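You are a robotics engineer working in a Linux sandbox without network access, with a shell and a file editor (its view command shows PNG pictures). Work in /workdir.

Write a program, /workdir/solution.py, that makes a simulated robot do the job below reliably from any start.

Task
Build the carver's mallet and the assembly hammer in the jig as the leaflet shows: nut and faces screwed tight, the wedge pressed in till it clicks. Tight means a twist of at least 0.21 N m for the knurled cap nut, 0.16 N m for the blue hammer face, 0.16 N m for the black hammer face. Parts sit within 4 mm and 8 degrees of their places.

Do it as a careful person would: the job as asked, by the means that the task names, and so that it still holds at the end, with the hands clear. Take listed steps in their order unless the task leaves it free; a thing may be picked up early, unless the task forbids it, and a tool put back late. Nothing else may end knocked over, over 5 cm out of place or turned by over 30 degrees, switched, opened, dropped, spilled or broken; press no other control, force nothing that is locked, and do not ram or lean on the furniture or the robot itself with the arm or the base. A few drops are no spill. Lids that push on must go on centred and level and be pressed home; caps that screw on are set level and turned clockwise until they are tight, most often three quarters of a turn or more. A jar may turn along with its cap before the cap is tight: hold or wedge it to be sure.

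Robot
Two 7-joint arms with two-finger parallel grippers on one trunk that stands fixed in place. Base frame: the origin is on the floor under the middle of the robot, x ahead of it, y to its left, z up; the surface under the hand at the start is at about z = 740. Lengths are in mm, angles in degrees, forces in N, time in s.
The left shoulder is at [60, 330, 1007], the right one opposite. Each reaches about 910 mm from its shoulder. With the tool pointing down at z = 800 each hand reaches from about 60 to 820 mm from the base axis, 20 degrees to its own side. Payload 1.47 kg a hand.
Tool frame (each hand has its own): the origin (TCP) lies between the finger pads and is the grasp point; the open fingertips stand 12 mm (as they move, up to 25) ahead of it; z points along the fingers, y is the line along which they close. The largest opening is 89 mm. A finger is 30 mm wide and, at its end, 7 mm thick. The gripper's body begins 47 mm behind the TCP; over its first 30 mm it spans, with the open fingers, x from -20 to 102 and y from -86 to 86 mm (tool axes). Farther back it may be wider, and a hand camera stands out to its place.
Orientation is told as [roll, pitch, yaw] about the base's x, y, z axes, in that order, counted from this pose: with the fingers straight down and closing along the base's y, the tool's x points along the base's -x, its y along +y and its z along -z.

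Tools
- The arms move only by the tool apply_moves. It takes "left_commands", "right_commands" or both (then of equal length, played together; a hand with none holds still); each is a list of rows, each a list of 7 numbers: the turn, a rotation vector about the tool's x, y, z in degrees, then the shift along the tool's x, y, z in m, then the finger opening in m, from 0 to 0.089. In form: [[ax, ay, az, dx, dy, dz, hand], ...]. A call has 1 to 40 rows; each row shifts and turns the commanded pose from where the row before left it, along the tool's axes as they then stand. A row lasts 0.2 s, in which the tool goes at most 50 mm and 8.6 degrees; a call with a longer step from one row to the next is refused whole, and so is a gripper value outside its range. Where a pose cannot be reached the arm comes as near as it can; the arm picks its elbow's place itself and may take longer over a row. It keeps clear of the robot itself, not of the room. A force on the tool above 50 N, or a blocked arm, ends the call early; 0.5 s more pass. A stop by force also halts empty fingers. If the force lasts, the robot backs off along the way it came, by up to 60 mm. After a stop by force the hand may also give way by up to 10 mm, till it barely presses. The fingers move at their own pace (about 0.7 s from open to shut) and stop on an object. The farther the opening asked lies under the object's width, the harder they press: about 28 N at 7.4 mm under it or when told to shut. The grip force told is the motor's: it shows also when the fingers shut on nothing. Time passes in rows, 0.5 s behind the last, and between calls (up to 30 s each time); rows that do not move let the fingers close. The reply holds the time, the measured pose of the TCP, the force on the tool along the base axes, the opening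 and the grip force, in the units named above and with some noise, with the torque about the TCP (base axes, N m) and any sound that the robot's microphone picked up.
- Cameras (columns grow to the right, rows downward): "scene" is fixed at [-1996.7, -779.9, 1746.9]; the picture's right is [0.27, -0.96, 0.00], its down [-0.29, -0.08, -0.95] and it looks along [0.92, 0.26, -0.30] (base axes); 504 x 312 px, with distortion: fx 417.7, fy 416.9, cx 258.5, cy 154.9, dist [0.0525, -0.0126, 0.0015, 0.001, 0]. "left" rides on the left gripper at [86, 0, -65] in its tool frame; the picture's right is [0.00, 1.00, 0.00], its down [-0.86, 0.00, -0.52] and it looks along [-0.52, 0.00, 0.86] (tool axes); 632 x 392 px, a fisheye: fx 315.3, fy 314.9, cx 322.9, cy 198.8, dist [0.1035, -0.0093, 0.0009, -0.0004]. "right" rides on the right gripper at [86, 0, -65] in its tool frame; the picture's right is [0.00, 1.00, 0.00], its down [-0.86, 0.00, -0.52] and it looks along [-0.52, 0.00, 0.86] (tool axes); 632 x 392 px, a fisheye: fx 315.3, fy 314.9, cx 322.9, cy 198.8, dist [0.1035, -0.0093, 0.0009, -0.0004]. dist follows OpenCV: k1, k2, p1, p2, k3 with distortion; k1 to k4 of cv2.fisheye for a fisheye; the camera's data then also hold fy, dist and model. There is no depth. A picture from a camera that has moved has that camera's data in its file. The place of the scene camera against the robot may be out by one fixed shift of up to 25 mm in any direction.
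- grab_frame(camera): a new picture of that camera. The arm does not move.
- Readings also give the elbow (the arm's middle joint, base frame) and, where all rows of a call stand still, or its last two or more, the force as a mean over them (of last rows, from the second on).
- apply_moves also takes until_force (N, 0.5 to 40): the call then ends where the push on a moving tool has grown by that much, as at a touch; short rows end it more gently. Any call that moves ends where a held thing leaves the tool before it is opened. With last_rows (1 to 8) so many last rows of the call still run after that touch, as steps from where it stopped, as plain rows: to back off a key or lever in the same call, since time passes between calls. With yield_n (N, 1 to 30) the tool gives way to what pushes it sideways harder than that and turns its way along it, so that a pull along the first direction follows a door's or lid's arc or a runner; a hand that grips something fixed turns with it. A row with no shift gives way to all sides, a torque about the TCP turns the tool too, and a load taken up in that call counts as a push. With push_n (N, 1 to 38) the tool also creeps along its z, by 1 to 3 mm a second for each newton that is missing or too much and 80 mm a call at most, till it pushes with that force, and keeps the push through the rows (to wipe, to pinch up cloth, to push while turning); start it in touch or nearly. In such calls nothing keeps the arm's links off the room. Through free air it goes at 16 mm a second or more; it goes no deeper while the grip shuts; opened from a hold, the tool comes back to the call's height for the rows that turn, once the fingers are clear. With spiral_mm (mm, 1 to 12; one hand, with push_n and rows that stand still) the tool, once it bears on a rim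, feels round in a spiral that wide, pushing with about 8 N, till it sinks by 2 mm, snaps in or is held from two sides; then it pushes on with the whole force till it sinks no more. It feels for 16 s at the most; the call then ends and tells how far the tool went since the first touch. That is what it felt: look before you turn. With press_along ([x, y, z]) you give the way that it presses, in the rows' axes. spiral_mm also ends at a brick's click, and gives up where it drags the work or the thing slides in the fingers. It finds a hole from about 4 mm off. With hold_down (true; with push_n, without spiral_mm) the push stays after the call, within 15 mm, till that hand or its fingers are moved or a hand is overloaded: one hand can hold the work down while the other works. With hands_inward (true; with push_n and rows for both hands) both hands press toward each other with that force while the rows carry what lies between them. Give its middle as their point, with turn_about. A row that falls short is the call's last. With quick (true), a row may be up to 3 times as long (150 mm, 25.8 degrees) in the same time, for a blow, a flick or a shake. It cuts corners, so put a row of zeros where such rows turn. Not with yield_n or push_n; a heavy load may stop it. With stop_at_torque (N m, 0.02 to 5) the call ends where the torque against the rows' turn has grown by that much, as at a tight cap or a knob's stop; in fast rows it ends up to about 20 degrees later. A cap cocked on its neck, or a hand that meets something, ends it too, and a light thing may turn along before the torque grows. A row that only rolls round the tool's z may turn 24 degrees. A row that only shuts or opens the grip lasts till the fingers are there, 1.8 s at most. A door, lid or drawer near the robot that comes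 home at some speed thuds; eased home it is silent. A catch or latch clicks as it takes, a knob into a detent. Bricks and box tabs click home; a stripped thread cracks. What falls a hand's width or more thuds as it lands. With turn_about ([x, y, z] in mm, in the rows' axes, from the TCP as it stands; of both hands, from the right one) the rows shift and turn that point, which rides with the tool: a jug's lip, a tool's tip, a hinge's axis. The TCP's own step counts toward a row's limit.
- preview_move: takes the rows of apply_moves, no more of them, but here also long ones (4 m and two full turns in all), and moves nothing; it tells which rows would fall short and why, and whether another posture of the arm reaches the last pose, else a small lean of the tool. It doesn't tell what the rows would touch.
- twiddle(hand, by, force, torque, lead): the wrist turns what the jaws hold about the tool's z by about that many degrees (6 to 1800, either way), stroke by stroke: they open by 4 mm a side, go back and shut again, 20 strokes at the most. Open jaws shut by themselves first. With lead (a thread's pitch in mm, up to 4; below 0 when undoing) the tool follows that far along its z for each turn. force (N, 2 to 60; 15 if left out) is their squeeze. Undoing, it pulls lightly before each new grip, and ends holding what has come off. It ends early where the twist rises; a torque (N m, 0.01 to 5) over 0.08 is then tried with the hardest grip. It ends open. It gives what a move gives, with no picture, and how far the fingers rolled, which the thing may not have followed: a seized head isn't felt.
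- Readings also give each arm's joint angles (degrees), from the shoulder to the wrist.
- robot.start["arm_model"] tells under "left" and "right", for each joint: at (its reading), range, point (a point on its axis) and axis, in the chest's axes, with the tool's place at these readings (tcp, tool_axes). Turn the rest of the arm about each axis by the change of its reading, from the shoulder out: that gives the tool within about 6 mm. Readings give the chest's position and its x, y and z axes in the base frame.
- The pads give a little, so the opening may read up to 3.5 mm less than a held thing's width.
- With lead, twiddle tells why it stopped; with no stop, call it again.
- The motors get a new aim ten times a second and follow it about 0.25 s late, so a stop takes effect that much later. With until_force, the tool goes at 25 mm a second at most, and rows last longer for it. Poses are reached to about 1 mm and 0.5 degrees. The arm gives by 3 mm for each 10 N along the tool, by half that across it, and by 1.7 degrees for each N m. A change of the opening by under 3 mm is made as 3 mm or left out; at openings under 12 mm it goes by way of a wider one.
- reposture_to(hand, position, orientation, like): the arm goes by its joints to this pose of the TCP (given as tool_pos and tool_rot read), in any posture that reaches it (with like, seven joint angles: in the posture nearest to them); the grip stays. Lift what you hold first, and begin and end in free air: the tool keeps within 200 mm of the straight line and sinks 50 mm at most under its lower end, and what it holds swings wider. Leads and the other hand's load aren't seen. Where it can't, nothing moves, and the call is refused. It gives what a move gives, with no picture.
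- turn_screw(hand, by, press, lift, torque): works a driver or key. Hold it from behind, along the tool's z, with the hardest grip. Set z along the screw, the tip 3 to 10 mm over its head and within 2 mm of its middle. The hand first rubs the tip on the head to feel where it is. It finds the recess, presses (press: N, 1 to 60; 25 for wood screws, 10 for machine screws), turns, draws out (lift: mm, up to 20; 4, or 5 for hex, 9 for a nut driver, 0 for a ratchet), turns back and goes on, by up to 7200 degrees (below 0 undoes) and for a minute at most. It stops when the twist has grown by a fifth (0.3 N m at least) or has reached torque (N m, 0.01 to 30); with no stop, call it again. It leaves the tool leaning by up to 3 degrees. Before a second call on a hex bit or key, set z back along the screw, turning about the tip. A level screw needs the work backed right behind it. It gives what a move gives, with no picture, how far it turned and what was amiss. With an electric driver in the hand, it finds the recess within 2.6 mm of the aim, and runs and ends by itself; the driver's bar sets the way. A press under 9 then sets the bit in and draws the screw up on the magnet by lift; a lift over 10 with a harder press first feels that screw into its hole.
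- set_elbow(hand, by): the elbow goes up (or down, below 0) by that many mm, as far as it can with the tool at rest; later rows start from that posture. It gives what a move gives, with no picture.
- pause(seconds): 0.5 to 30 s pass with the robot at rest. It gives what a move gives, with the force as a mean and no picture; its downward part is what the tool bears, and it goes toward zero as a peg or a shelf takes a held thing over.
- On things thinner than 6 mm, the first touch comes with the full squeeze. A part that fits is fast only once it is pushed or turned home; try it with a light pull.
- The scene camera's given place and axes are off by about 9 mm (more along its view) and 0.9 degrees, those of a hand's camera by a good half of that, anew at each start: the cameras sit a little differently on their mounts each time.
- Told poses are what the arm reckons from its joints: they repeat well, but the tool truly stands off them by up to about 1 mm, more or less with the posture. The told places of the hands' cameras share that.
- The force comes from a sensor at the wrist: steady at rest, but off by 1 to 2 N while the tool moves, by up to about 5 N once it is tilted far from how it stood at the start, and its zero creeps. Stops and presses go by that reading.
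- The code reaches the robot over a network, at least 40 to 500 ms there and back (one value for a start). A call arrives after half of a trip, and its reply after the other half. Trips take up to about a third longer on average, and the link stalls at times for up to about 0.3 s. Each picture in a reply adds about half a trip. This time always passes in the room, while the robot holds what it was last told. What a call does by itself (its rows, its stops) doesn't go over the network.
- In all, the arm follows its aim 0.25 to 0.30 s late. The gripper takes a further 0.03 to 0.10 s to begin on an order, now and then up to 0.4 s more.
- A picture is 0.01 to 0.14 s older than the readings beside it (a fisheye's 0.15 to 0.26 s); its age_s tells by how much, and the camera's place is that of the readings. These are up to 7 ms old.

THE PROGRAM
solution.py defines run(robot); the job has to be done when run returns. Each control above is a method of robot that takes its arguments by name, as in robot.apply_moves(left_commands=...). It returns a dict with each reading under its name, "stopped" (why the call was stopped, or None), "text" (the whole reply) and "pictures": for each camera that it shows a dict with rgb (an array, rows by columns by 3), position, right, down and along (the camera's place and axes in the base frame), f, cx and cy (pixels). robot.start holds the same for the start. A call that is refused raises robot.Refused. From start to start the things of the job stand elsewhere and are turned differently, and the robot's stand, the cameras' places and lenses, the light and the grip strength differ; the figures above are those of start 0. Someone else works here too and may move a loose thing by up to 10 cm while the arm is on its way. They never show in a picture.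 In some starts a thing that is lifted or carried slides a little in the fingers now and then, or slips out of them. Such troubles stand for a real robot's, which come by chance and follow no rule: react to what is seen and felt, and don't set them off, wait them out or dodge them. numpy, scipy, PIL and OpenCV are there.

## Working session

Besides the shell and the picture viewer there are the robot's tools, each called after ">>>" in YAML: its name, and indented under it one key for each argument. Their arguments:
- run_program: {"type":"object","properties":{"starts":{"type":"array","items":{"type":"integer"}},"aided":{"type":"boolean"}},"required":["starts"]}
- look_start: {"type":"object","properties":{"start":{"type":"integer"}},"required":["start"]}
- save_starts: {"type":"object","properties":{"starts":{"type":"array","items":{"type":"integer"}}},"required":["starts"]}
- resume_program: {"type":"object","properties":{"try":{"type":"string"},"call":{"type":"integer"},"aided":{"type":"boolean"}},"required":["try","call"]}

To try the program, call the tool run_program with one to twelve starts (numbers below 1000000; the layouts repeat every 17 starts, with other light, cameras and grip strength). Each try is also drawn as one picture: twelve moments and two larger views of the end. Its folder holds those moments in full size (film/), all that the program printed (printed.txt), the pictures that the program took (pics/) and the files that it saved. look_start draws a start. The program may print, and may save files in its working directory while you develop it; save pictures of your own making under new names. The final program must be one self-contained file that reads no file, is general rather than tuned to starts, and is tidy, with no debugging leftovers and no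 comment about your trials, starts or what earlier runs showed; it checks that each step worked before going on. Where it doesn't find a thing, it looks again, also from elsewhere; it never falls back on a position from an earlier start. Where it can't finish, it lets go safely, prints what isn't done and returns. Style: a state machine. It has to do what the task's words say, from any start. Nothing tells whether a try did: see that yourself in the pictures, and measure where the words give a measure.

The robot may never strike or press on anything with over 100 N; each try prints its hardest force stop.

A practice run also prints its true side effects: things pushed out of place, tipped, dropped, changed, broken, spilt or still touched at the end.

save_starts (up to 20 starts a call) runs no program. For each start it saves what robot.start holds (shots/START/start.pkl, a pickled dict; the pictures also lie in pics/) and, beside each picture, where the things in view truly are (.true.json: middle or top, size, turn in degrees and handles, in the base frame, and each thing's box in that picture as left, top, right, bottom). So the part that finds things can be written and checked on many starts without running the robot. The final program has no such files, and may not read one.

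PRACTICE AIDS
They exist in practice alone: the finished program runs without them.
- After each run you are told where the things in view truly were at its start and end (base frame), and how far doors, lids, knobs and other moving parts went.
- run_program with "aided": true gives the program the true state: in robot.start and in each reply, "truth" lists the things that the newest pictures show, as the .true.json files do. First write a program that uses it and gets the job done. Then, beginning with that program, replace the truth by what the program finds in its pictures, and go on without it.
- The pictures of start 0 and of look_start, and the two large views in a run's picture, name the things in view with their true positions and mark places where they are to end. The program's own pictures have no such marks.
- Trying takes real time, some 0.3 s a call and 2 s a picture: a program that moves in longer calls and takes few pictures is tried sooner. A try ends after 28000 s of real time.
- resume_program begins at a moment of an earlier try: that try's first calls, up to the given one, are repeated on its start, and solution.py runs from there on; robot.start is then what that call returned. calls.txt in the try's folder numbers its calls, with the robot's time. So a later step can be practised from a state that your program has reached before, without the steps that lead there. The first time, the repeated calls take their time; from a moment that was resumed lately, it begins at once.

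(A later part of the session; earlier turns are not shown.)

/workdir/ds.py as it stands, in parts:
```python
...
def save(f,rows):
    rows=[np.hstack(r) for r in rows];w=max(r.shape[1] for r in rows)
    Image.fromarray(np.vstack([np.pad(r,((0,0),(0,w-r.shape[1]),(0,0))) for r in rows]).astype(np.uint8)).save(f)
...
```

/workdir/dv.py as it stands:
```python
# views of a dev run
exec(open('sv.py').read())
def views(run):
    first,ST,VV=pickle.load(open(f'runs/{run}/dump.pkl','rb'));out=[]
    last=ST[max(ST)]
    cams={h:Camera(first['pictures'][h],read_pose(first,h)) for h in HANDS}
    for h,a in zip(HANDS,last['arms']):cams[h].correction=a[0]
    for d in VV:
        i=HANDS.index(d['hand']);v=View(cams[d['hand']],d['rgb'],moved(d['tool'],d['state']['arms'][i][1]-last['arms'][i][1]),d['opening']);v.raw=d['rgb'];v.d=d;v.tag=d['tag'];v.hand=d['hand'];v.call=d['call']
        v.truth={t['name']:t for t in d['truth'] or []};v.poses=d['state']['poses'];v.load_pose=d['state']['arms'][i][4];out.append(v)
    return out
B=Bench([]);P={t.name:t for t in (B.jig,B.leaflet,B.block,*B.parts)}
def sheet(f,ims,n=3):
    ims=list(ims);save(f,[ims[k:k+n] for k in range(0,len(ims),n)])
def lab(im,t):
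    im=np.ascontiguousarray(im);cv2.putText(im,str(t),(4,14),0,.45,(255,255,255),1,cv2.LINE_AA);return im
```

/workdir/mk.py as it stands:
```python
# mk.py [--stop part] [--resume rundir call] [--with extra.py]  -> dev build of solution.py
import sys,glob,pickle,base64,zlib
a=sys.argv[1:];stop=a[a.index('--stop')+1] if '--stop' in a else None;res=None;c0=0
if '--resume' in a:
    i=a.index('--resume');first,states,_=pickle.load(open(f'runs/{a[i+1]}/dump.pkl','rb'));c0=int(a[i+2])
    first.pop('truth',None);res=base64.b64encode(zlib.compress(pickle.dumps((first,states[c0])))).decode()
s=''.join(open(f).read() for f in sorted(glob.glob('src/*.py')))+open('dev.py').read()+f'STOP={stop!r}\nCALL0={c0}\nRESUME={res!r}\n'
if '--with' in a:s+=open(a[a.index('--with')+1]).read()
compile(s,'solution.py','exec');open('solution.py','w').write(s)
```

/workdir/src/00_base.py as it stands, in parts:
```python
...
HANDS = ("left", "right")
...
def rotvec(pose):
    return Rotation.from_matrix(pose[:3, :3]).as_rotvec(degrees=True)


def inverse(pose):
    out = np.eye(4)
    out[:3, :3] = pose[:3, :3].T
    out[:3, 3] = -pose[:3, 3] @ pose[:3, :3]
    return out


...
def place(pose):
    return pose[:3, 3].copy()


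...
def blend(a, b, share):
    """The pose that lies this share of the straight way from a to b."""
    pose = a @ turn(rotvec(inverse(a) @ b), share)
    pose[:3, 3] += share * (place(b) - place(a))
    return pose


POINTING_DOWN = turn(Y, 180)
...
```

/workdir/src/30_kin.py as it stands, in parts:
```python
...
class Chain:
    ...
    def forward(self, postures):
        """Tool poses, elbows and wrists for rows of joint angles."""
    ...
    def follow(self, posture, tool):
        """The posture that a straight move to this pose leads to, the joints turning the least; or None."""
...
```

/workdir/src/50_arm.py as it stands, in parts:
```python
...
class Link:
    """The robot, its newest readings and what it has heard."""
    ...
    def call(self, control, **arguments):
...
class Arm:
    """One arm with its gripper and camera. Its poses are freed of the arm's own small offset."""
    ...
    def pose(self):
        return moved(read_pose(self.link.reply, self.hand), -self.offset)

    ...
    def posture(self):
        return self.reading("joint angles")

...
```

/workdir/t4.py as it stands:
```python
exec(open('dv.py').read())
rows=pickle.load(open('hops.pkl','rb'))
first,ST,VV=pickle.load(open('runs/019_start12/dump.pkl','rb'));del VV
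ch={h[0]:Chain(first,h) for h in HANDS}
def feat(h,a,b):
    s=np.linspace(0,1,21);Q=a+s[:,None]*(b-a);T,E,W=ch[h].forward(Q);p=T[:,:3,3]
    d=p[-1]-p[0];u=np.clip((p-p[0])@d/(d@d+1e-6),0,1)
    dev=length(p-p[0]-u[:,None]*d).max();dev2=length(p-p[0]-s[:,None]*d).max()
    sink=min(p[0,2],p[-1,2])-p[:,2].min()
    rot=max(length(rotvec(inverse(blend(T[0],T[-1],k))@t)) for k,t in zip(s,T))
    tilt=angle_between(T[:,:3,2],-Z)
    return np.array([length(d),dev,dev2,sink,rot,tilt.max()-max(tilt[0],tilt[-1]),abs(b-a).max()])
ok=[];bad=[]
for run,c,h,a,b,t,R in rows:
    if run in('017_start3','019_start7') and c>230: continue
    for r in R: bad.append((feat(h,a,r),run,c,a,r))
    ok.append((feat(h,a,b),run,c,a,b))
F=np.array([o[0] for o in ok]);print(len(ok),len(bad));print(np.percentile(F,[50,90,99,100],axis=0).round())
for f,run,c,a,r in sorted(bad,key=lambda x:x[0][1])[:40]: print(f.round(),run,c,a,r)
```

```bash
cd /workdir && cat >> t4.py <<'E'
print('----')
print('accepted, big dev')
for f,run,c,a,r in sorted(ok,key=lambda x:-x[0][1])[:22]: print(f.round(),run,c,a,r)
print('accepted, q6 flip')
X=[o for o in ok if o[3][5]*o[4][5]<0];print(len(X))
for f,run,c,a,r in sorted(X,key=lambda x:-x[0][6])[::4]: print(f.round(),run,c,a,r)
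print('refused, no flip')
for f,run,c,a,r in [o for o in bad if o[3][5]*o[4][5]>=0]: print(f.round(),run,c,a,r)
E
python3 t4.py | sed -n '/----/,$p' | sed -E 's/\. +/ /g; s/\[ +/[/g' | cut -c1-200
```

```text
----
accepted, big dev
[10 436 436 0 81 81 308.] 019_start4 843 [-11 -4 -5 131 154 -48 -94.] [-61 -4 7 131 -154 -48 94.]
[1 435 436 0 81 81 308.] 019_start4 778 [-9 -4 -8 131 154 -48 -94.] [-57 -4 4 131 -154 -48 95.]
[14 434 435 0 81 80 307.] 019_start4 811 [-3 -4 -12 131 153 -48 -94.] [-61 -4 7 131 -154 -48 95.]
[11 433 436 0 81 80 308.] 019_start4 875 [-9 -3 -7 131 154 -48 -95.] [-59 -4 5 131 -154 -48 95.]
[13 430 432 0 79 79 304.] 017_start4 212 [-21 -10 7 139 -152 -48 89.] [40 -11 -8 140 152 -49 -88.]
[113 346 363 0 57 35 264.] 017_start4 215 [40 -11 -8 140 152 -49 -88.] [-24 21 -1 146 -112 -49 17.]
[881 340 345 0 17 0 138.] 017_start7 142 [-32 -6 -2 60 0 126 0.] [62 18 7 129 -13 -12 6.]
[880 339 344 0 17 0 138.] 019_start7 142 [-32 -6 -2 60 0 126 0.] [61 18 8 129 -12 -12 6.]
[447 312 320 304 57 0 109.] 019_start4 708 [-74 83 103 126 4 36 -99.] [-33 -26 -2 112 0 94 0.]
[381 306 320 7 48 1 140.] 017_start7 85 [-34 -29 -1 122 0 86 0.] [56 22 2 142 128 -54 -16.]
[378 306 321 8 47 0 140.] 012_start7 85 [-34 -28 -1 122 0 86 0.] [56 23 2 142 128 -54 -16.]
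[377 305 320 7 47 1 140.] 019_start7 84 [-34 -28 -1 122 0 86 0.] [56 22 2 142 128 -54 -16.]
[737 297 320 0 173 0 108.] 017_start12 94 [25 -12 27 122 -70 -21 -10.] [-33 -28 -1 122 -1 87 1.]
[328 287 291 3 55 3 143.] 012_start3 280 [27 22 0 68 0 90 -63.] [-13 29 -5 128 -112 -53 30.]
[517 266 272 248 52 0 116.] 019_start4 478 [-34 -28 -1 122 0 87 0.] [-64 78 94 128 21 26 -116.]
[177 253 288 0 64 47 155.] 019_start4 872 [-33 -28 -1 122 -1 87 0.] [-9 -3 -7 131 154 -48 -95.]
[173 250 285 0 64 47 155.] 019_start4 840 [-34 -28 -1 122 -1 86 1.] [-11 -4 -5 131 154 -48 -94.]
[173 250 284 0 64 47 153.] 019_start4 808 [-34 -28 -1 122 0 86 0.] [-3 -4 -12 131 153 -48 -94.]
[173 247 285 0 64 47 154.] 019_start4 775 [-34 -28 -1 122 0 86 0.] [-9 -4 -8 131 154 -48 -94.]
[336 247 271 81 45 0 121.] 012_start7 15 [29 -8 2 79 -5 100 30.] [-71 47 107 152 -126 30 90.]
[462 246 292 0 28 3 145.] 017_start4 91 [70 -1 10 142 107 -58 134.] [-33 -28 -1 122 -1 87 0.]
[468 245 288 0 27 2 143.] 019_start4 92 [69 -1 11 143 106 -57 134.] [-34 -28 -1 122 0 86 0.]
accepted, q6 flip
246
[158 222 251 0 54 38 163.] 019_start4 804 [10 23 21 79 147 -48 -139.] [19 -15 4 122 -3 63 24.]
[208 207 238 0 52 41 157.] 019_start4 846 [-61 -4 7 131 -154 -48 94.] [-15 -16 -2 124 3 62 -18.]
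[177 253 288 0 64 47 155.] 019_start4 872 [-33 -28 -1 122 -1 87 0.] [-9 -3 -7 131 154 -48 -95.]
[267 153 158 11 7 0 151.] 017_start12 41 [-32 35 63 152 25 -53 -40.] [26 30 1 52 0 98 -96.]
[409 157 183 0 36 9 149.] 017_start4 201 [14 -9 11 127 19 16 -21.] [-25 26 -6 136 -130 -58 17.]
[462 246 292 0 28 3 145.] 017_start4 91 [70 -1 10 142 107 -58 134.] [-33 -28 -1 122 -1 87 0.]
[307 144 208 0 20 18 142.] 012_start4 108 [1 19 6 94 47 69 -102.] [37 -2 35 126 135 -73 -58.]
[112 87 94 24 34 0 141.] 012_start4 19 [-48 22 94 152 40 -38 -45.] [29 29 0 91 0 60 96.]
[541 172 187 20 15 0 139.] 017_start4 18 [-22 35 63 152 26 -53 -41.] [-34 -28 -1 122 0 86 0.]
[881 340 345 0 17 0 138.] 017_start7 142 [-32 -6 -2 60 0 126 0.] [62 18 7 129 -13 -12 6.]
[293 192 194 0 35 35 134.] 019_start4 884 [-4 -12 -1 134 8 20 -12.] [24 24 18 78 142 -53 -124.]
[304 239 241 0 44 0 130.] 017_start3 84 [-33 -28 -1 122 -1 86 0.] [-55 26 3 134 -103 -44 28.]
[254 57 127 12 17 0 126.] 017_start4 39 [26 -18 4 116 -4 73 31.] [-20 34 62 152 25 -53 -39.]
[172 184 188 3 41 0 125.] 019_start7 44 [-27 19 10 137 -109 -56 29.] [42 9 -3 120 1 52 -96.]
[377 149 154 0 29 8 122.] 017_start3 186 [22 0 1 117 16 18 -21.] [-21 28 -6 132 -106 -50 28.]
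[336 63 113 0 28 0 113.] 017_start7 130 [19 37 5 115 -10 -17 3.] [8 20 9 75 41 96 -103.]
[190 180 180 4 29 0 112.] 019_start7 40 [29 -17 1 124 -5 63 32.] [-24 26 14 138 -99 -49 22.]
[449 43 145 0 35 0 108.] 012_start12 247 [-45 46 29 106 -47 -8 10.] [-4 7 2 92 45 85 -98.]
[216 33 64 0 5 0 107.] 019_start3 14 [30 -16 0 124 -6 64 33.] [31 22 -1 146 -1 -43 1.]
[218 34 63 0 5 0 106.] 017_start3 14 [29 -17 1 125 -6 63 32.] [30 22 0 146 -1 -43 1.]
[111 26 65 2 12 0 103.] 012_start12 18 [38 14 -1 136 0 -25 0.] [35 55 -2 47 1 78 96.]
[113 27 65 4 12 0 103.] 019_start12 18 [38 14 0 136 0 -25 0.] [35 54 -3 48 2 78 96.]
[263 31 57 0 5 0 100.] 012_start12 14 [28 -17 2 125 -5 63 32.] [38 27 -1 135 0 -37 0.]
[114 16 49 6 12 0 96.] 017_start3 41 [30 7 0 147 -1 -28 1.] [32 39 3 74 -2 66 -95.]
[110 15 49 5 12 0 95.] 017_start3 18 [30 6 0 148 -1 -29 1.] [28 37 -2 78 1 65 96.]
[423 81 91 0 13 1 93.] 012_start4 128 [20 -8 10 141 45 2 -45.] [-39 23 4 141 -48 -33 14.]
[314 84 88 0 14 2 85.] 012_start4 161 [9 -7 17 130 23 13 -24.] [-22 24 5 139 -62 -33 20.]
[315 91 92 0 16 3 80.] 017_start3 203 [20 -6 3 128 24 13 -28.] [73 26 -5 135 104 -44 -28.]
[427 78 85 0 14 1 73.] 019_start4 133 [21 -26 3 149 25 13 -27.] [-40 24 4 141 -48 -33 15.]
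[418 84 86 0 12 1 70.] 019_start7 196 [40 -22 -6 142 -23 12 24.] [-30 23 0 140 -76 -39 22.]
[389 82 83 0 12 2 66.] 017_start7 196 [36 -28 -2 150 -20 12 22.] [-30 23 0 140 -77 -39 23.]
[215 35 43 0 8 0 64.] 012_start3 199 [1 19 -4 121 -44 -18 3.] [24 10 0 112 20 14 -24.]
[258 48 50 0 9 4 64.] 019_start4 165 [33 13 -1 122 68 -2 -66.] [30 -20 -6 122 4 32 -9.]
[259 29 37 0 6 0 59.] 017_start3 159 [0 18 -5 122 -35 -12 5.] [31 10 -8 112 24 15 -27.]
[261 28 36 0 6 0 57.] 019_start3 159 [3 18 -8 122 -34 -12 6.] [32 10 -9 112 23 15 -26.]
[307 56 60 0 8 1 56.] 017_start12 147 [31 7 0 125 -2 3 2.] [-14 23 2 140 -58 -34 19.]
[315 56 60 0 8 1 55.] 012_start12 141 [30 6 0 125 -3 3 3.] [-14 23 1 140 -58 -34 19.]
[344 34 40 0 4 0 51.] 017_start3 118 [23 0 -3 131 -48 5 52.] [-5 37 2 115 -5 -17 1.]
[316 34 35 0 1 0 49.] 012_start12 164 [20 23 -1 142 5 -30 -1.] [31 8 -1 108 -1 19 1.]
[347 38 40 0 4 0 48.] 019_start3 107 [3 25 -1 139 3 -29 -1.] [39 0 -16 118 16 19 -21.]
[437 41 43 0 3 0 47.] 019_start3 142 [-12 21 -2 125 1 -11 0.] [35 10 -12 112 24 15 -27.]
[430 44 46 0 6 0 45.] 017_start3 124 [-6 37 2 115 -5 -17 1.] [39 6 -18 103 17 27 -20.]
[409 42 43 0 4 0 43.] 012_start3 130 [-5 37 2 115 -8 -17 4.] [23 -2 -2 112 13 26 -18.]
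[312 31 31 0 1 0 43.] 019_start3 169 [1 -2 11 112 6 25 -8.] [7 35 4 118 -5 -18 0.]
[294 28 29 0 1 0 41.] 017_start12 216 [27 3 4 120 -1 12 2.] [49 24 -1 141 4 -29 -1.]
[98 2 12 0 2 0 40.] 019_start7 224 [44 -4 3 133 29 -7 -7.] [31 -10 2 136 -11 10 14.]
[212 20 21 0 5 0 37.] 012_start4 168 [7 7 -4 133 -29 -8 5.] [37 -10 -13 127 8 17 -13.]
[114 6 13 0 2 0 37.] 019_start4 210 [22 8 -11 126 -20 -6 -10.] [32 2 -7 123 17 12 -19.]
[108 13 14 0 2 1 36.] 017_start4 222 [6 6 -7 132 -60 -12 9.] [13 -3 -1 128 -24 6 -3.]
[120 14 14 0 4 1 35.] 017_start7 195 [10 -1 17 137 -55 -3 53.] [36 -28 -2 150 -20 12 22.]
[201 18 18 0 4 0 33.] 012_start4 150 [7 32 3 124 -7 -22 1.] [27 -1 -14 129 13 8 -15.]
[330 30 31 0 3 0 32.] 017_start12 182 [33 4 -2 123 -2 7 2.] [18 29 -5 131 19 -25 -6.]
[204 15 16 0 3 0 31.] 019_start3 175 [8 35 3 118 -4 -19 0.] [-12 4 25 124 2 7 -5.]
[98 7 12 0 2 0 30.] 017_start3 212 [34 8 2 114 49 -6 -37.] [21 10 2 112 19 14 -24.]
[167 19 19 0 4 0 29.] 012_start3 252 [26 26 7 135 -38 -28 12.] [39 3 -2 132 -10 1 -10.]
[97 7 12 0 2 0 28.] 012_start3 218 [32 8 4 114 49 -6 -37.] [24 10 -1 112 21 14 -25.]
[110 3 4 0 0 0 25.] 012_start12 105 [30 18 0 102 -1 15 1.] [30 9 1 127 -2 -1 2.]
[111 8 9 0 1 0 23.] 019_start3 100 [26 25 -10 110 -76 -2 81.] [19 2 0 131 -55 4 58.]
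[43 3 3 0 1 0 20.] 012_start3 290 [20 2 -11 123 -82 -5 -52.] [24 -1 -6 124 -71 7 -72.]
[66 6 7 0 1 0 19.] 017_start7 93 [26 3 -3 134 82 -1 -12.] [20 -3 -8 132 63 16 -8.]
[75 3 3 0 0 0 17.] 017_start4 100 [13 23 8 116 82 -4 -52.] [12 22 6 110 75 13 -60.]
[113 4 4 0 0 0 16.] 017_start12 198 [31 24 0 110 -2 -3 2.] [29 8 2 113 -1 11 1.]
refused, no flip
[191 23 23 6 179 0 224.] 012_start3 55 [-2 32 20 83 2 99 -158.] [0 49 7 66 49 82 66.]
[255 28 32 1 8 0 75.] 012_start3 287 [-15 19 -17 122 -128 -69 40.] [20 6 -20 123 -90 -18 -35.]
[921 163 163 0 9 0 48.] 012_start4 309 [10 37 -3 114 16 -16 -8.] [14 -11 38 89 28 -12 19.]
[612 95 97 0 8 0 48.] 012_start4 322 [26 -18 6 100 -45 50 28.] [6 -4 -17 148 -2 36 6.]
[192 22 22 6 179 0 224.] 017_start3 55 [-3 32 20 83 2 99 -158.] [0 49 7 66 49 82 66.]
[195 22 22 8 179 0 224.] 019_start3 55 [-3 33 20 82 2 100 -158.] [1 49 7 66 49 82 66.]
```

```bash
cd /workdir && sed -i '/^F=np/,$d' t4.py && cat > t5.py <<'E'
exec(open('t4.py').read())
def jac(c,q):
    t=c.forward(q+1e-3*np.eye(8,7,-1))[0]
    return np.array([np.r_[(place(x)-place(t[0]))/1000,np.radians(rotvec(x@inverse(t[0])))] for x in t[1:]]).T/np.radians(1e-3)
C=ch['l'];C.low=np.array([-175,-116,-175,-3,-175,-95,-175.]);C.high=np.array([175,118,175,181,175,178,175.])
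def g(a,b):
    s=np.linspace(0,1,13);J=[jac(C,a+k*(b-a)) for k in s]
    sv=min(np.linalg.svd(j)[1][-1] for j in J)
    M=np.array([[np.linalg.det(np.delete(j,i,1)) for i in range(7)] for j in (J[0],J[-1])])
    T=C.forward(np.array([a,b]))[0];q=a;jump=0
    for k in np.linspace(0,1,21)[1:]:
        n=C.follow(q,blend(T[0],T[1],k))
        if n is None: q=None;break
        jump=max(jump,abs(n-q).max());q=n
    return round(sv,3),''.join('x' if x<0 else '.' for x in M[0]*M[1]),-1 if q is None else int(abs(q-b).max()),int(jump)
out=[]
for tag,S in(('ok ',ok),('BAD',bad)):
    for f,run,c,a,r in S:
        if f[6]<80 and f[6]>22: out.append((*g(a,r),tag,int(f[6]),int(f[1]),run,c,a.astype(int).tolist(),r.astype(int).tolist()))
for o in sorted(out)[:110]:print(*o[:7],o[9],o[10])
print(len(out));
for o in sorted(out)[110:]:
    if o[4]=='BAD':print(*o)
print(g(np.array([-21,26,20,104,-74,-34,20.]),np.array([-16,44,27,97,-100,-73,27.])))
E
python3 t5.py | sed 's/, / /g' | awk 'NR%2==1 || NR>108'
```

```text
0.001 x.x.... 105 8 BAD 39 9 [16 6 -15 123 -92 -18 -33] [38 -1 -21 124 -71 8 -72]
0.002 ....xx. 2 7 ok  29 20 [-30 23 0 140 -77 -39 23] [-5 1 5 138 -55 -10 28]
0.002 xxxxxxx -1 0 BAD 44 30 [-5 1 6 138 -54 -10 28] [35 -22 0 139 -10 18 13]
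0.002 xxxxxxx 114 47 ok  29 9 [-5 1 6 138 -54 -10 28] [16 -10 2 139 -25 4 14]
0.003 x.xxx.x -1 20 BAD 72 38 [-12 -10 13 132 32 25 72] [17 8 22 142 63 -37 144]
0.003 xxx.... 110 10 BAD 35 22 [31 10 3 137 97 -19 -13] [10 -3 1 132 64 16 -8]
0.004 x.xx..x 19 13 BAD 41 10 [-16 -6 58 116 123 -34 -72] [-6 2 39 106 98 7 -86]
0.004 xxxxx.x 145 41 ok  24 44 [10 13 19 102 19 -14 7] [16 -11 37 89 27 -12 19]
0.004 xxxxxxx 27 3 BAD 33 12 [17 24 7 122 91 -20 -43] [13 22 5 110 76 13 -61]
0.005 x...xx. 25 4 ok  32 13 [22 3 11 130 62 -11 104] [54 14 1 132 85 -43 136]
0.005 x.x..x. 95 19 ok  24 8 [51 2 2 120 73 -26 -47] [46 2 -6 121 49 -7 -37]
0.005 xxxx..x 149 11 BAD 67 100 [-30 24 0 140 -77 -39 23] [35 -22 0 139 -10 18 13]
0.006 .x.xxxx 14 10 BAD 34 14 [8 -7 2 126 43 22 68] [33 3 -1 129 64 -10 102]
0.006 x.xx..x 3 21 BAD 68 55 [8 -7 2 126 43 22 68] [56 14 -1 132 85 -42 136]
0.006 xxx.xx. 32 10 ok  35 13 [28 3 5 129 65 -10 101] [58 14 -3 131 86 -42 136]
0.007 x.x.... -1 15 BAD 77 42 [16 6 -15 123 -92 -18 -33] [56 -8 -22 125 -52 33 -110]
0.007 xxxxxxx 39 9 BAD 64 49 [24 26 7 134 106 -51 -26] [13 22 5 110 76 13 -61]
0.008 .x.xxxx 15 7 BAD 34 14 [8 -7 2 126 43 23 68] [37 3 -4 129 64 -9 102]
0.008 xxx.... -1 21 BAD 70 81 [55 22 3 143 128 -54 -16] [10 -3 1 132 64 16 -8]
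0.008 xxxxx.x -1 20 BAD 51 29 [5 10 2 131 -63 -21 22] [31 -10 3 136 -12 10 14]
0.009 x.x.xxx 133 9 ok  73 78 [21 -26 3 149 25 13 -27] [-40 24 4 141 -48 -33 15]
0.009 x.x.xxx 180 15 BAD 68 23 [56 3 2 132 55 -25 -14] [33 -10 0 136 -13 10 15]
0.009 x.xx..x 123 8 ok  70 83 [40 -22 -6 142 -23 12 24] [-30 23 0 140 -76 -39 22]
0.009 xxxxx.x -1 14 ok  26 7 [56 3 1 132 55 -25 -14] [44 -4 3 133 29 -7 -7]
0.01 xxxxx.x -1 12 ok  26 7 [56 3 2 132 55 -25 -14] [45 -4 2 134 29 -8 -6]
0.01 xxxxxxx 54 10 ok  37 18 [15 20 7 123 106 -24 -46] [15 20 4 110 86 13 -69]
0.011 xxxxxxx 57 18 BAD 76 77 [14 20 10 134 128 -62 -26] [16 20 3 111 86 14 -69]
0.011 xxxxxxx 59 21 BAD 74 78 [15 19 9 135 129 -61 -26] [15 19 5 111 86 13 -69]
0.012 x.x.xxx 132 39 BAD 65 47 [6 6 -7 132 -60 -12 9] [36 -11 -12 122 5 25 -10]
0.014 x.x..x. 32 17 ok  25 9 [44 6 4 116 74 -26 -45] [32 8 4 114 49 -6 -37]
0.014 x.x..x. 146 17 BAD 52 36 [52 9 -1 131 70 -24 -24] [43 1 -18 123 18 12 -20]
0.014 x.x..x. 147 16 BAD 53 37 [53 9 -2 131 71 -24 -25] [47 1 -22 123 18 12 -20]
0.015 ....... 1 5 ok  30 5 [45 2 -5 121 49 -7 -37] [41 1 -15 123 19 11 -21]
0.015 ....... 2 5 ok  32 5 [46 2 -6 121 49 -7 -37] [42 1 -16 123 17 11 -19]
0.015 ..x.... 62 0 ok  63 81 [15 8 23 142 63 -37 144] [-42 -52 86 150 120 7 122]
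0.015 xxx..x. 145 16 BAD 55 35 [52 6 -5 116 74 -26 -46] [22 10 1 112 19 14 -23]
0.015 xxxx..x 122 8 ok  66 81 [36 -28 -2 150 -20 12 22] [-30 23 0 140 -77 -39 23]
0.016 xxx..x. 92 18 ok  29 10 [52 6 -5 116 74 -26 -46] [35 8 0 114 45 -6 -33]
0.019 .x.x.x. 15 5 ok  40 1 [44 -4 3 133 29 -7 -7] [31 -10 2 136 -11 10 14]
0.021 x.x..x. 32 7 ok  39 37 [-26 18 12 122 -71 -14 35] [2 10 21 111 -32 17 34]
0.023 ....... 3 3 ok  30 9 [56 6 -18 126 49 -5 -26] [56 1 -30 123 19 12 -21]
0.023 ....... 5 3 ok  29 9 [58 6 -19 126 48 -5 -25] [56 2 -30 122 19 12 -21]
0.023 ....... 9 6 ok  36 6 [1 12 -16 122 -109 -43 3] [16 6 -15 123 -92 -18 -33]
0.023 .x.xx.x 3 3 ok  33 33 [-55 26 3 135 -102 -44 28] [-27 18 12 122 -69 -14 33]
0.023 xxxxxxx 48 1 ok  58 60 [14 25 45 136 52 -89 -30] [-31 -21 103 148 83 -64 -22]
0.024 xxx.xxx 130 11 ok  67 103 [31 -20 -7 122 5 33 -10] [-21 24 5 139 -62 -34 19]
0.025 .x.xxxx 0 1 ok  28 10 [10 16 25 122 70 -8 -71] [14 -10 15 141 44 3 -43]
0.025 xxxx... 164 16 BAD 75 51 [22 11 -8 119 -57 -27 14] [41 1 -15 123 18 12 -20]
0.025 xxxxxxx -1 23 BAD 72 138 [-54 26 2 135 -103 -45 29] [2 10 22 111 -31 16 34]
0.026 x.x..x. 23 1 ok  30 8 [22 11 -8 119 -57 -27 14] [29 7 -11 120 -27 -8 3]
0.026 xxxxxxx -1 22 BAD 69 133 [-52 26 0 135 -101 -46 27] [0 11 23 111 -32 17 34]
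0.027 .x.x.x. 25 4 ok  43 11 [29 7 -11 120 -27 -8 3] [31 1 -6 123 16 12 -19]
0.027 x.x.xxx 135 8 ok  47 26 [15 -10 13 141 42 4 -41] [7 32 3 124 -5 -21 0]
0.028 ....... 11 5 ok  35 22 [55 22 3 143 128 -54 -16] [33 10 2 138 94 -19 -10]
0.028 ....... 16 2 ok  30 7 [34 8 2 114 49 -6 -37] [21 10 2 112 19 14 -24]
0.028 .x.xx.x 0 2 ok  36 34 [-52 26 0 135 -101 -46 27] [-26 18 12 123 -65 -15 29]
539
0.029 xxx.xxx 176 11 BAD 69 78 012_start4 167 [-22 24 5 139 -62 -33 20] [38 -9 -14 127 7 17 -12]
0.032 x.xx... 164 22 BAD 73 46 012_start4 204 [-7 14 4 129 -58 -24 1] [8 2 17 123 15 11 -18]
0.034 xxxx... 162 25 BAD 75 47 019_start4 209 [6 14 -9 129 -57 -23 -1] [37 2 -11 123 18 11 -20]
0.037 xxx.xxx 137 27 BAD 57 69 012_start3 252 [26 26 7 135 -38 -28 12] [59 -20 -17 128 16 29 -30]
0.054 x.x..x. 165 22 BAD 57 86 017_start12 153 [-15 23 2 141 -58 -34 18] [30 8 0 108 -1 19 1]
0.16 .x..... 19 6 BAD 48 95 012_start4 322 [26 -18 6 100 -45 50 28] [6 -4 -17 148 -2 36 6]
(np.float64(0.073) '...x..x' 1 2)
```

```bash
cd /workdir && python3 -c "
from PIL import Image
im=Image.open('shots/3/pics/000_scene.png') if __import__('os').path.exists('shots/3/pics/000_scene.png') else None
im.crop((90,20,330,240)).resize((1200,1100),Image.LANCZOS).save('v/a.png')"; cat shots/3/pics/000_scene.json | tr -d ' \n' | cut -c1-500
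cat > x1.py <<'E'
def run(robot):
    f=open('log.txt','w');link=Link(robot);L,R=[Arm(link,h) for h in HANDS]
    def hop(a,q,tag=''):
        q=np.array(q,float);pose=a.chain.forward(q)[0][0]@POINTING_DOWN;t=link.reply['time']
        try:
            r=link.call('reposture_to',hand=a.hand,position=place(pose).tolist(),orientation=Rotation.from_matrix(pose[:3,:3]).as_euler('xyz',degrees=True).tolist(),like=q.tolist())
            print(tag,q.round(),'->',a.posture.round(),'dev',abs(a.posture-q).max().round(),'err',(place(a.pose)-place(pose)).round(1),round(r['time']-t,1),[l for l in r['text'].split('\n') if not l.startswith(('time','left_','right_','chest'))],file=f,flush=True)
        except Setback as s: print(tag,q.round(),s,file=f,flush=True)
    hop(R,R.home);hop(L,L.home)
    a,b=np.array([-21,16,20,104,-74,-34,20.]),np.array([-16,34,27,97,-100,-73,27.])
    hop(L,(L.home+a)/2);hop(L,a)
    for k in range(1,9):hop(L,a+(b-a)*k/8,'small')
    hop(L,a,'back');hop(L,b,'direct');hop(L,a,'back');
    a,b=np.array([-21,26,20,104,-74,-34,20.]),np.array([-16,44,27,97,-100,-73,27.])
    hop(L,a);hop(L,b,'direct');hop(L,a,'back');hop(L,b,'direct');hop(L,a,'back')
    for k in range(1,9):hop(L,a+(b-a)*k/8,'small')
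    hop(L,a);hop(L,L.home)
    a,b=np.array([6,6,-7,132,-60,-12,9.]),np.array([36,-11,-12,122,5,25,-10.])
    hop(L,(L.home+a)/2);hop(L,a);hop(L,b,'direct');hop(L,b,'direct');
    for k in (0.9,0.8,0.7,0.6,0.5):hop(L,a+(b-a)*k,'part');hop(L,a,'back')
E
python3 mk.py --with x1.py
```

```text
{"position":[-219.4,-1422.3,1464.6],"right":[0.8658,-0.5004,0.0],"down":[-0.1712,-0.2963,-0.9396],"along":[0.4702,0.8136,-0.3422],"f":417.7,"cx":258.5,"cy":154.9,"fy":416.9,"dist":[0.0525,-0.0126,0.0015,0.001,0],"model":"radial","age_s":0.123}
```

>>> run_program:
  starts: [4]
  aided: true

```text
start 4: the program ran to its end; ended at 73 s after 44 calls; force stops 0; side effects: none; picture: runs/020_start4/film.png
truly, at the start (base frame, mm): round mallet handle middle [522.0, 180.0, 770.0], turned -91.0 degrees; brass cone middle [463.0, 363.0, 747.0], turned -113.0 degrees; brown head ring middle [362.0, 159.0, 746.0], turned 15.0 degrees; cream head ring middle [559.0, 506.0, 749.0], turned -112.0 degrees; red head ring middle [688.0, 197.0, 745.0], turned 68.0 degrees; yellow head ring middle [574.0, 289.0, 749.0], turned 59.0 degrees; black head ring middle [736.0, -8.0, 745.0], turned -11.0 degrees; orange head ring middle [347.0, 281.0, 748.0], turned -4.0 degrees; brass disc middle [372.0, 11.0, 744.0], turned -16.0 degrees; oval hammer handle middle [552.0, -185.0, 767.0], turned -81.0 degrees; oval steel collar middle [388.0, -87.0, 746.0], turned -135.0 degrees; banded hammer head middle [521.0, -367.0, 762.0], turned 12.0 degrees; knurled cap nut middle [421.0, 75.0, 750.0], turned 94.0 degrees; red wedge middle [717.0, -116.0, 747.0], turned 115.0 degrees; blue hammer face middle [425.0, -398.0, 752.0], turned -132.0 degrees; black hammer face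 middle [743.0, -281.0, 752.0], turned -128.0 degrees
truly, at the end (base frame, mm): round mallet handle middle [522.0, 180.0, 770.0], turned -91.0 degrees; brass cone middle [463.0, 363.0, 747.0], turned -113.0 degrees; brown head ring middle [362.0, 159.0, 746.0], turned 15.0 degrees; cream head ring middle [559.0, 506.0, 749.0], turned -112.0 degrees; red head ring middle [688.0, 197.0, 745.0], turned 68.0 degrees; yellow head ring middle [574.0, 289.0, 749.0], turned 59.0 degrees; black head ring middle [736.0, -8.0, 745.0], turned -11.0 degrees; orange head ring middle [347.0, 281.0, 748.0], turned -4.0 degrees; brass disc middle [372.0, 11.0, 744.0], turned -16.0 degrees; oval hammer handle middle [552.0, -185.0, 767.0], turned -81.0 degrees; oval steel collar middle [388.0, -87.0, 746.0], turned -135.0 degrees; banded hammer head middle [521.0, -367.0, 762.0], turned 12.0 degrees; knurled cap nut middle [421.0, 75.0, 750.0], turned 94.0 degrees; red wedge middle [717.0, -116.0, 747.0], turned 115.0 degrees; blue hammer face middle [425.0, -398.0, 752.0], turned -132.0 degrees; black hammer face middle [743.0, -281.0, 752.0], turned -128.0 degrees
```

```bash
cd /workdir && sed -E 's/\. +/ /g; s/\[ +/[/g' runs/020_start4/log.txt | cut -c1-250
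```

```text
 [-35 -28 -0 122 -0 87 0.] -> [-33 -28 -2 122 -1 86 0.] dev 2.0 err [-0.2 -0.5 -0.2] 3.6 []
 [-35 -28 -0 122 -0 87 0.] -> [-34 -28 -1 122 -0 86 0.] dev 1.0 err [-0 -0.1 -0 ] 3.6 []
 [-28 -6 10 113 -37 26 10.] -> [-30 -6 12 113 -36 26 9.] dev 2.0 err [0.2 -0.2  0 ] 2.0 []
 [-21 16 20 104 -74 -34 20.] -> [-21 16 20 104 -73 -34 19.] dev 1.0 err [-0.2 -0.2  0.2] 2.1 []
small [-20 18 21 103 -77 -39 21.] -> [-21 18 21 103 -77 -39 21.] dev 0.0 err [0.1 -0.3 -0.2] 0.9 []
small [-20 20 22 102 -80 -44 22.] -> [-20 20 22 103 -80 -44 21.] dev 1.0 err [-0.1  0 -0.2] 0.9 []
small [-19 23 23 101 -84 -49 23.] -> [-20 23 23 102 -84 -48 22.] dev 1.0 err [0.2 -0.2  0.4] 0.9 []
small [-18 25 24 100 -87 -54 24.] -> [-19 25 24 101 -87 -53 23.] dev 0.0 err [0 0.3 -0.4] 0.9 []
small [-18 27 24 100 -90 -58 24.] -> [-18 27 25 100 -90 -58 24.] dev 1.0 err [-0.6 -0.2 -0.5] 1.1 []
small [-17 30 25 99 -94 -63 25.] -> [-17 30 25 99 -94 -63 26.] dev 0.0 err [-0.3 -0.4 -0.3] 0.9 []
small [-17 32 26 98 -97 -68 26.] -> [-17 32 26 98 -97 -68 26.] dev 0.0 err [-0.1  0.6  0.1] 0.9 []
small [-16 34 27 97 -100 -73 27.] -> [-16 34 27 97 -100 -73 27.] dev 0.0 err [-0.1 -0.9 -0 ] 0.9 []
back [-21 16 20 104 -74 -34 20.] -> [-20 16 19 103 -75 -34 21.] dev 1.0 err [0.2  0.4 -0 ] 1.8 []
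direct [-16 34 27 97 -100 -73 27.] -> [-15 33 26 98 -99 -74 26.] dev 1.0 err [-0.4 -0.5  0.5] 1.5 []
back [-21 16 20 104 -74 -34 20.] -> [-19 16 18 104 -75 -35 21.] dev 2.0 err [-0.3  0.2  0.3] 1.6 []
 [-21 26 20 104 -74 -34 20.] -> [-21 26 20 104 -75 -34 21.] dev 1.0 err [0.2  0.2 -0.2] 1.2 []
direct [-16 44 27 97 -100 -73 27.] -> [-64 78 94 128 20 26 -115.] dev 142.0 err [-0.6  0.2  0.3] 3.5 []
back [-21 26 20 104 -74 -34 20.] -> [-21 26 20 104 -74 -34 20.] dev 0.0 err [0 -0.1  0.2] 3.4 []
direct [-16 44 27 97 -100 -73 27.] -> [-64 78 94 128 20 26 -115.] dev 142.0 err [-0.3  0.4  0.4] 3.4 []
back [-21 26 20 104 -74 -34 20.] -> [-21 26 20 104 -74 -34 20.] dev 0.0 err [0 -0.4 -0.1] 3.5 []
small [-20 28 21 103 -77 -39 21.] -> [-20 28 21 104 -77 -39 20.] dev 1.0 err [-0.2 -0.8  0.2] 0.9 []
small [-20 30 22 102 -80 -44 22.] -> [-20 31 22 102 -81 -44 21.] dev 0.0 err [-0.5  0.5 -0.4] 0.9 []
small [-19 33 23 101 -84 -49 23.] -> [-20 32 23 102 -84 -48 22.] dev 1.0 err [-0.7 -0.5  0.6] 0.9 []
small [-18 35 24 100 -87 -54 24.] -> [-19 35 24 101 -87 -53 23.] dev 1.0 err [-0.1 -0.2  0.2] 0.9 []
small [-18 37 24 100 -90 -58 24.] -> [-18 38 25 100 -90 -58 24.] dev 1.0 err [-0.2 -0.5  0.1] 0.9 []
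small [-17 40 25 99 -94 -63 25.] -> [-18 40 26 99 -94 -63 25.] dev 1.0 err [0 -0.2 -0.2] 0.9 []
small [-17 42 26 98 -97 -68 26.] -> [-17 42 26 98 -97 -68 26.] dev 0.0 err [-0.3  0.1  0.1] 1.0 []
small [-16 44 27 97 -100 -73 27.] -> [-16 44 27 98 -100 -73 27.] dev 0.0 err [-0.4 -0.6 -0.2] 0.9 []
 [-21 26 20 104 -74 -34 20.] -> [-20 26 19 104 -73 -35 20.] dev 1.0 err [0 0.7 -0.2] 1.6 []
 [-35 -28 -0 122 -0 87 0.] -> [-34 -28 -1 122 -1 86 0.] dev 1.0 err [-0.4  0.6 -0.1] 3.1 []
 [-14 -11 -4 127 -30 37 4.] -> [-14 -11 -4 127 -30 38 4.] dev 1.0 err [0.4 -0.4  0.1] 1.8 []
 [6 6 -7 132 -60 -12 9.] -> [4 6 -5 132 -59 -12 8.] dev 2.0 err [0.4 -0.1  0.1] 1.9 []
direct [36 -11 -12 122 5 25 -10.] -> [35 -11 -11 122 6 25 -11.] dev 1.0 err [-0.9  0.1  0.1] 2.0 []
direct [36 -11 -12 122 5 25 -10.] -> [35 -11 -11 122 6 25 -11.] dev 1.0 err [-0.5  0.4 -0.2] 0.8 []
part [33 -9 -12 123 -2 21 -8.] -> [32 -9 -10 123 -1 21 -9.] dev 1.0 err [0.3 0.4 0.5] 1.0 []
back [6 6 -7 132 -60 -12 9.] -> [6 6 -6 133 -55 -12 4.] dev 5.0 err [0.4 1.2 1.3] 1.9 []
part [30 -8 -11 124 -8 18 -6.] -> [29 -8 -10 124 -8 18 -6.] dev 1.0 err [-0 -0.4  0.6] 1.8 []
back [6 6 -7 132 -60 -12 9.] -> [5 6 -6 133 -54 -12 3.] dev 6.0 err [0.3 0.8 0.5] 1.9 []
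part [27 -6 -10 125 -14 14 -4.] -> [27 -6 -11 125 -16 14 -3.] dev 1.0 err [-0.6 -0.2 -0 ] 1.6 []
back [6 6 -7 132 -60 -12 9.] -> [6 6 -6 133 -54 -12 3.] dev 6.0 err [0.2 0.5 0.6] 1.7 []
part [24 -4 -10 126 -21 10 -2.] -> [24 -4 -10 126 -21 10 -3.] dev 0.0 err [0 -0.4  0.3] 1.5 []
back [6 6 -7 132 -60 -12 9.] -> [10 6 -11 134 -52 -13 1.] dev 8.0 err [-0.3  0.1  0.2] 1.5 []
part [21 -2 -10 127 -28 6 -0.] -> [14 -3 -2 127 -26 6 -2.] dev 7.0 err [-0.2 -1.3  0.6] 1.4 []
back [6 6 -7 132 -60 -12 9.] -> [6 6 -6 134 -50 -12 0.] dev 10.0 err [-0.5 -0.1 -0.2] 1.4 []
```

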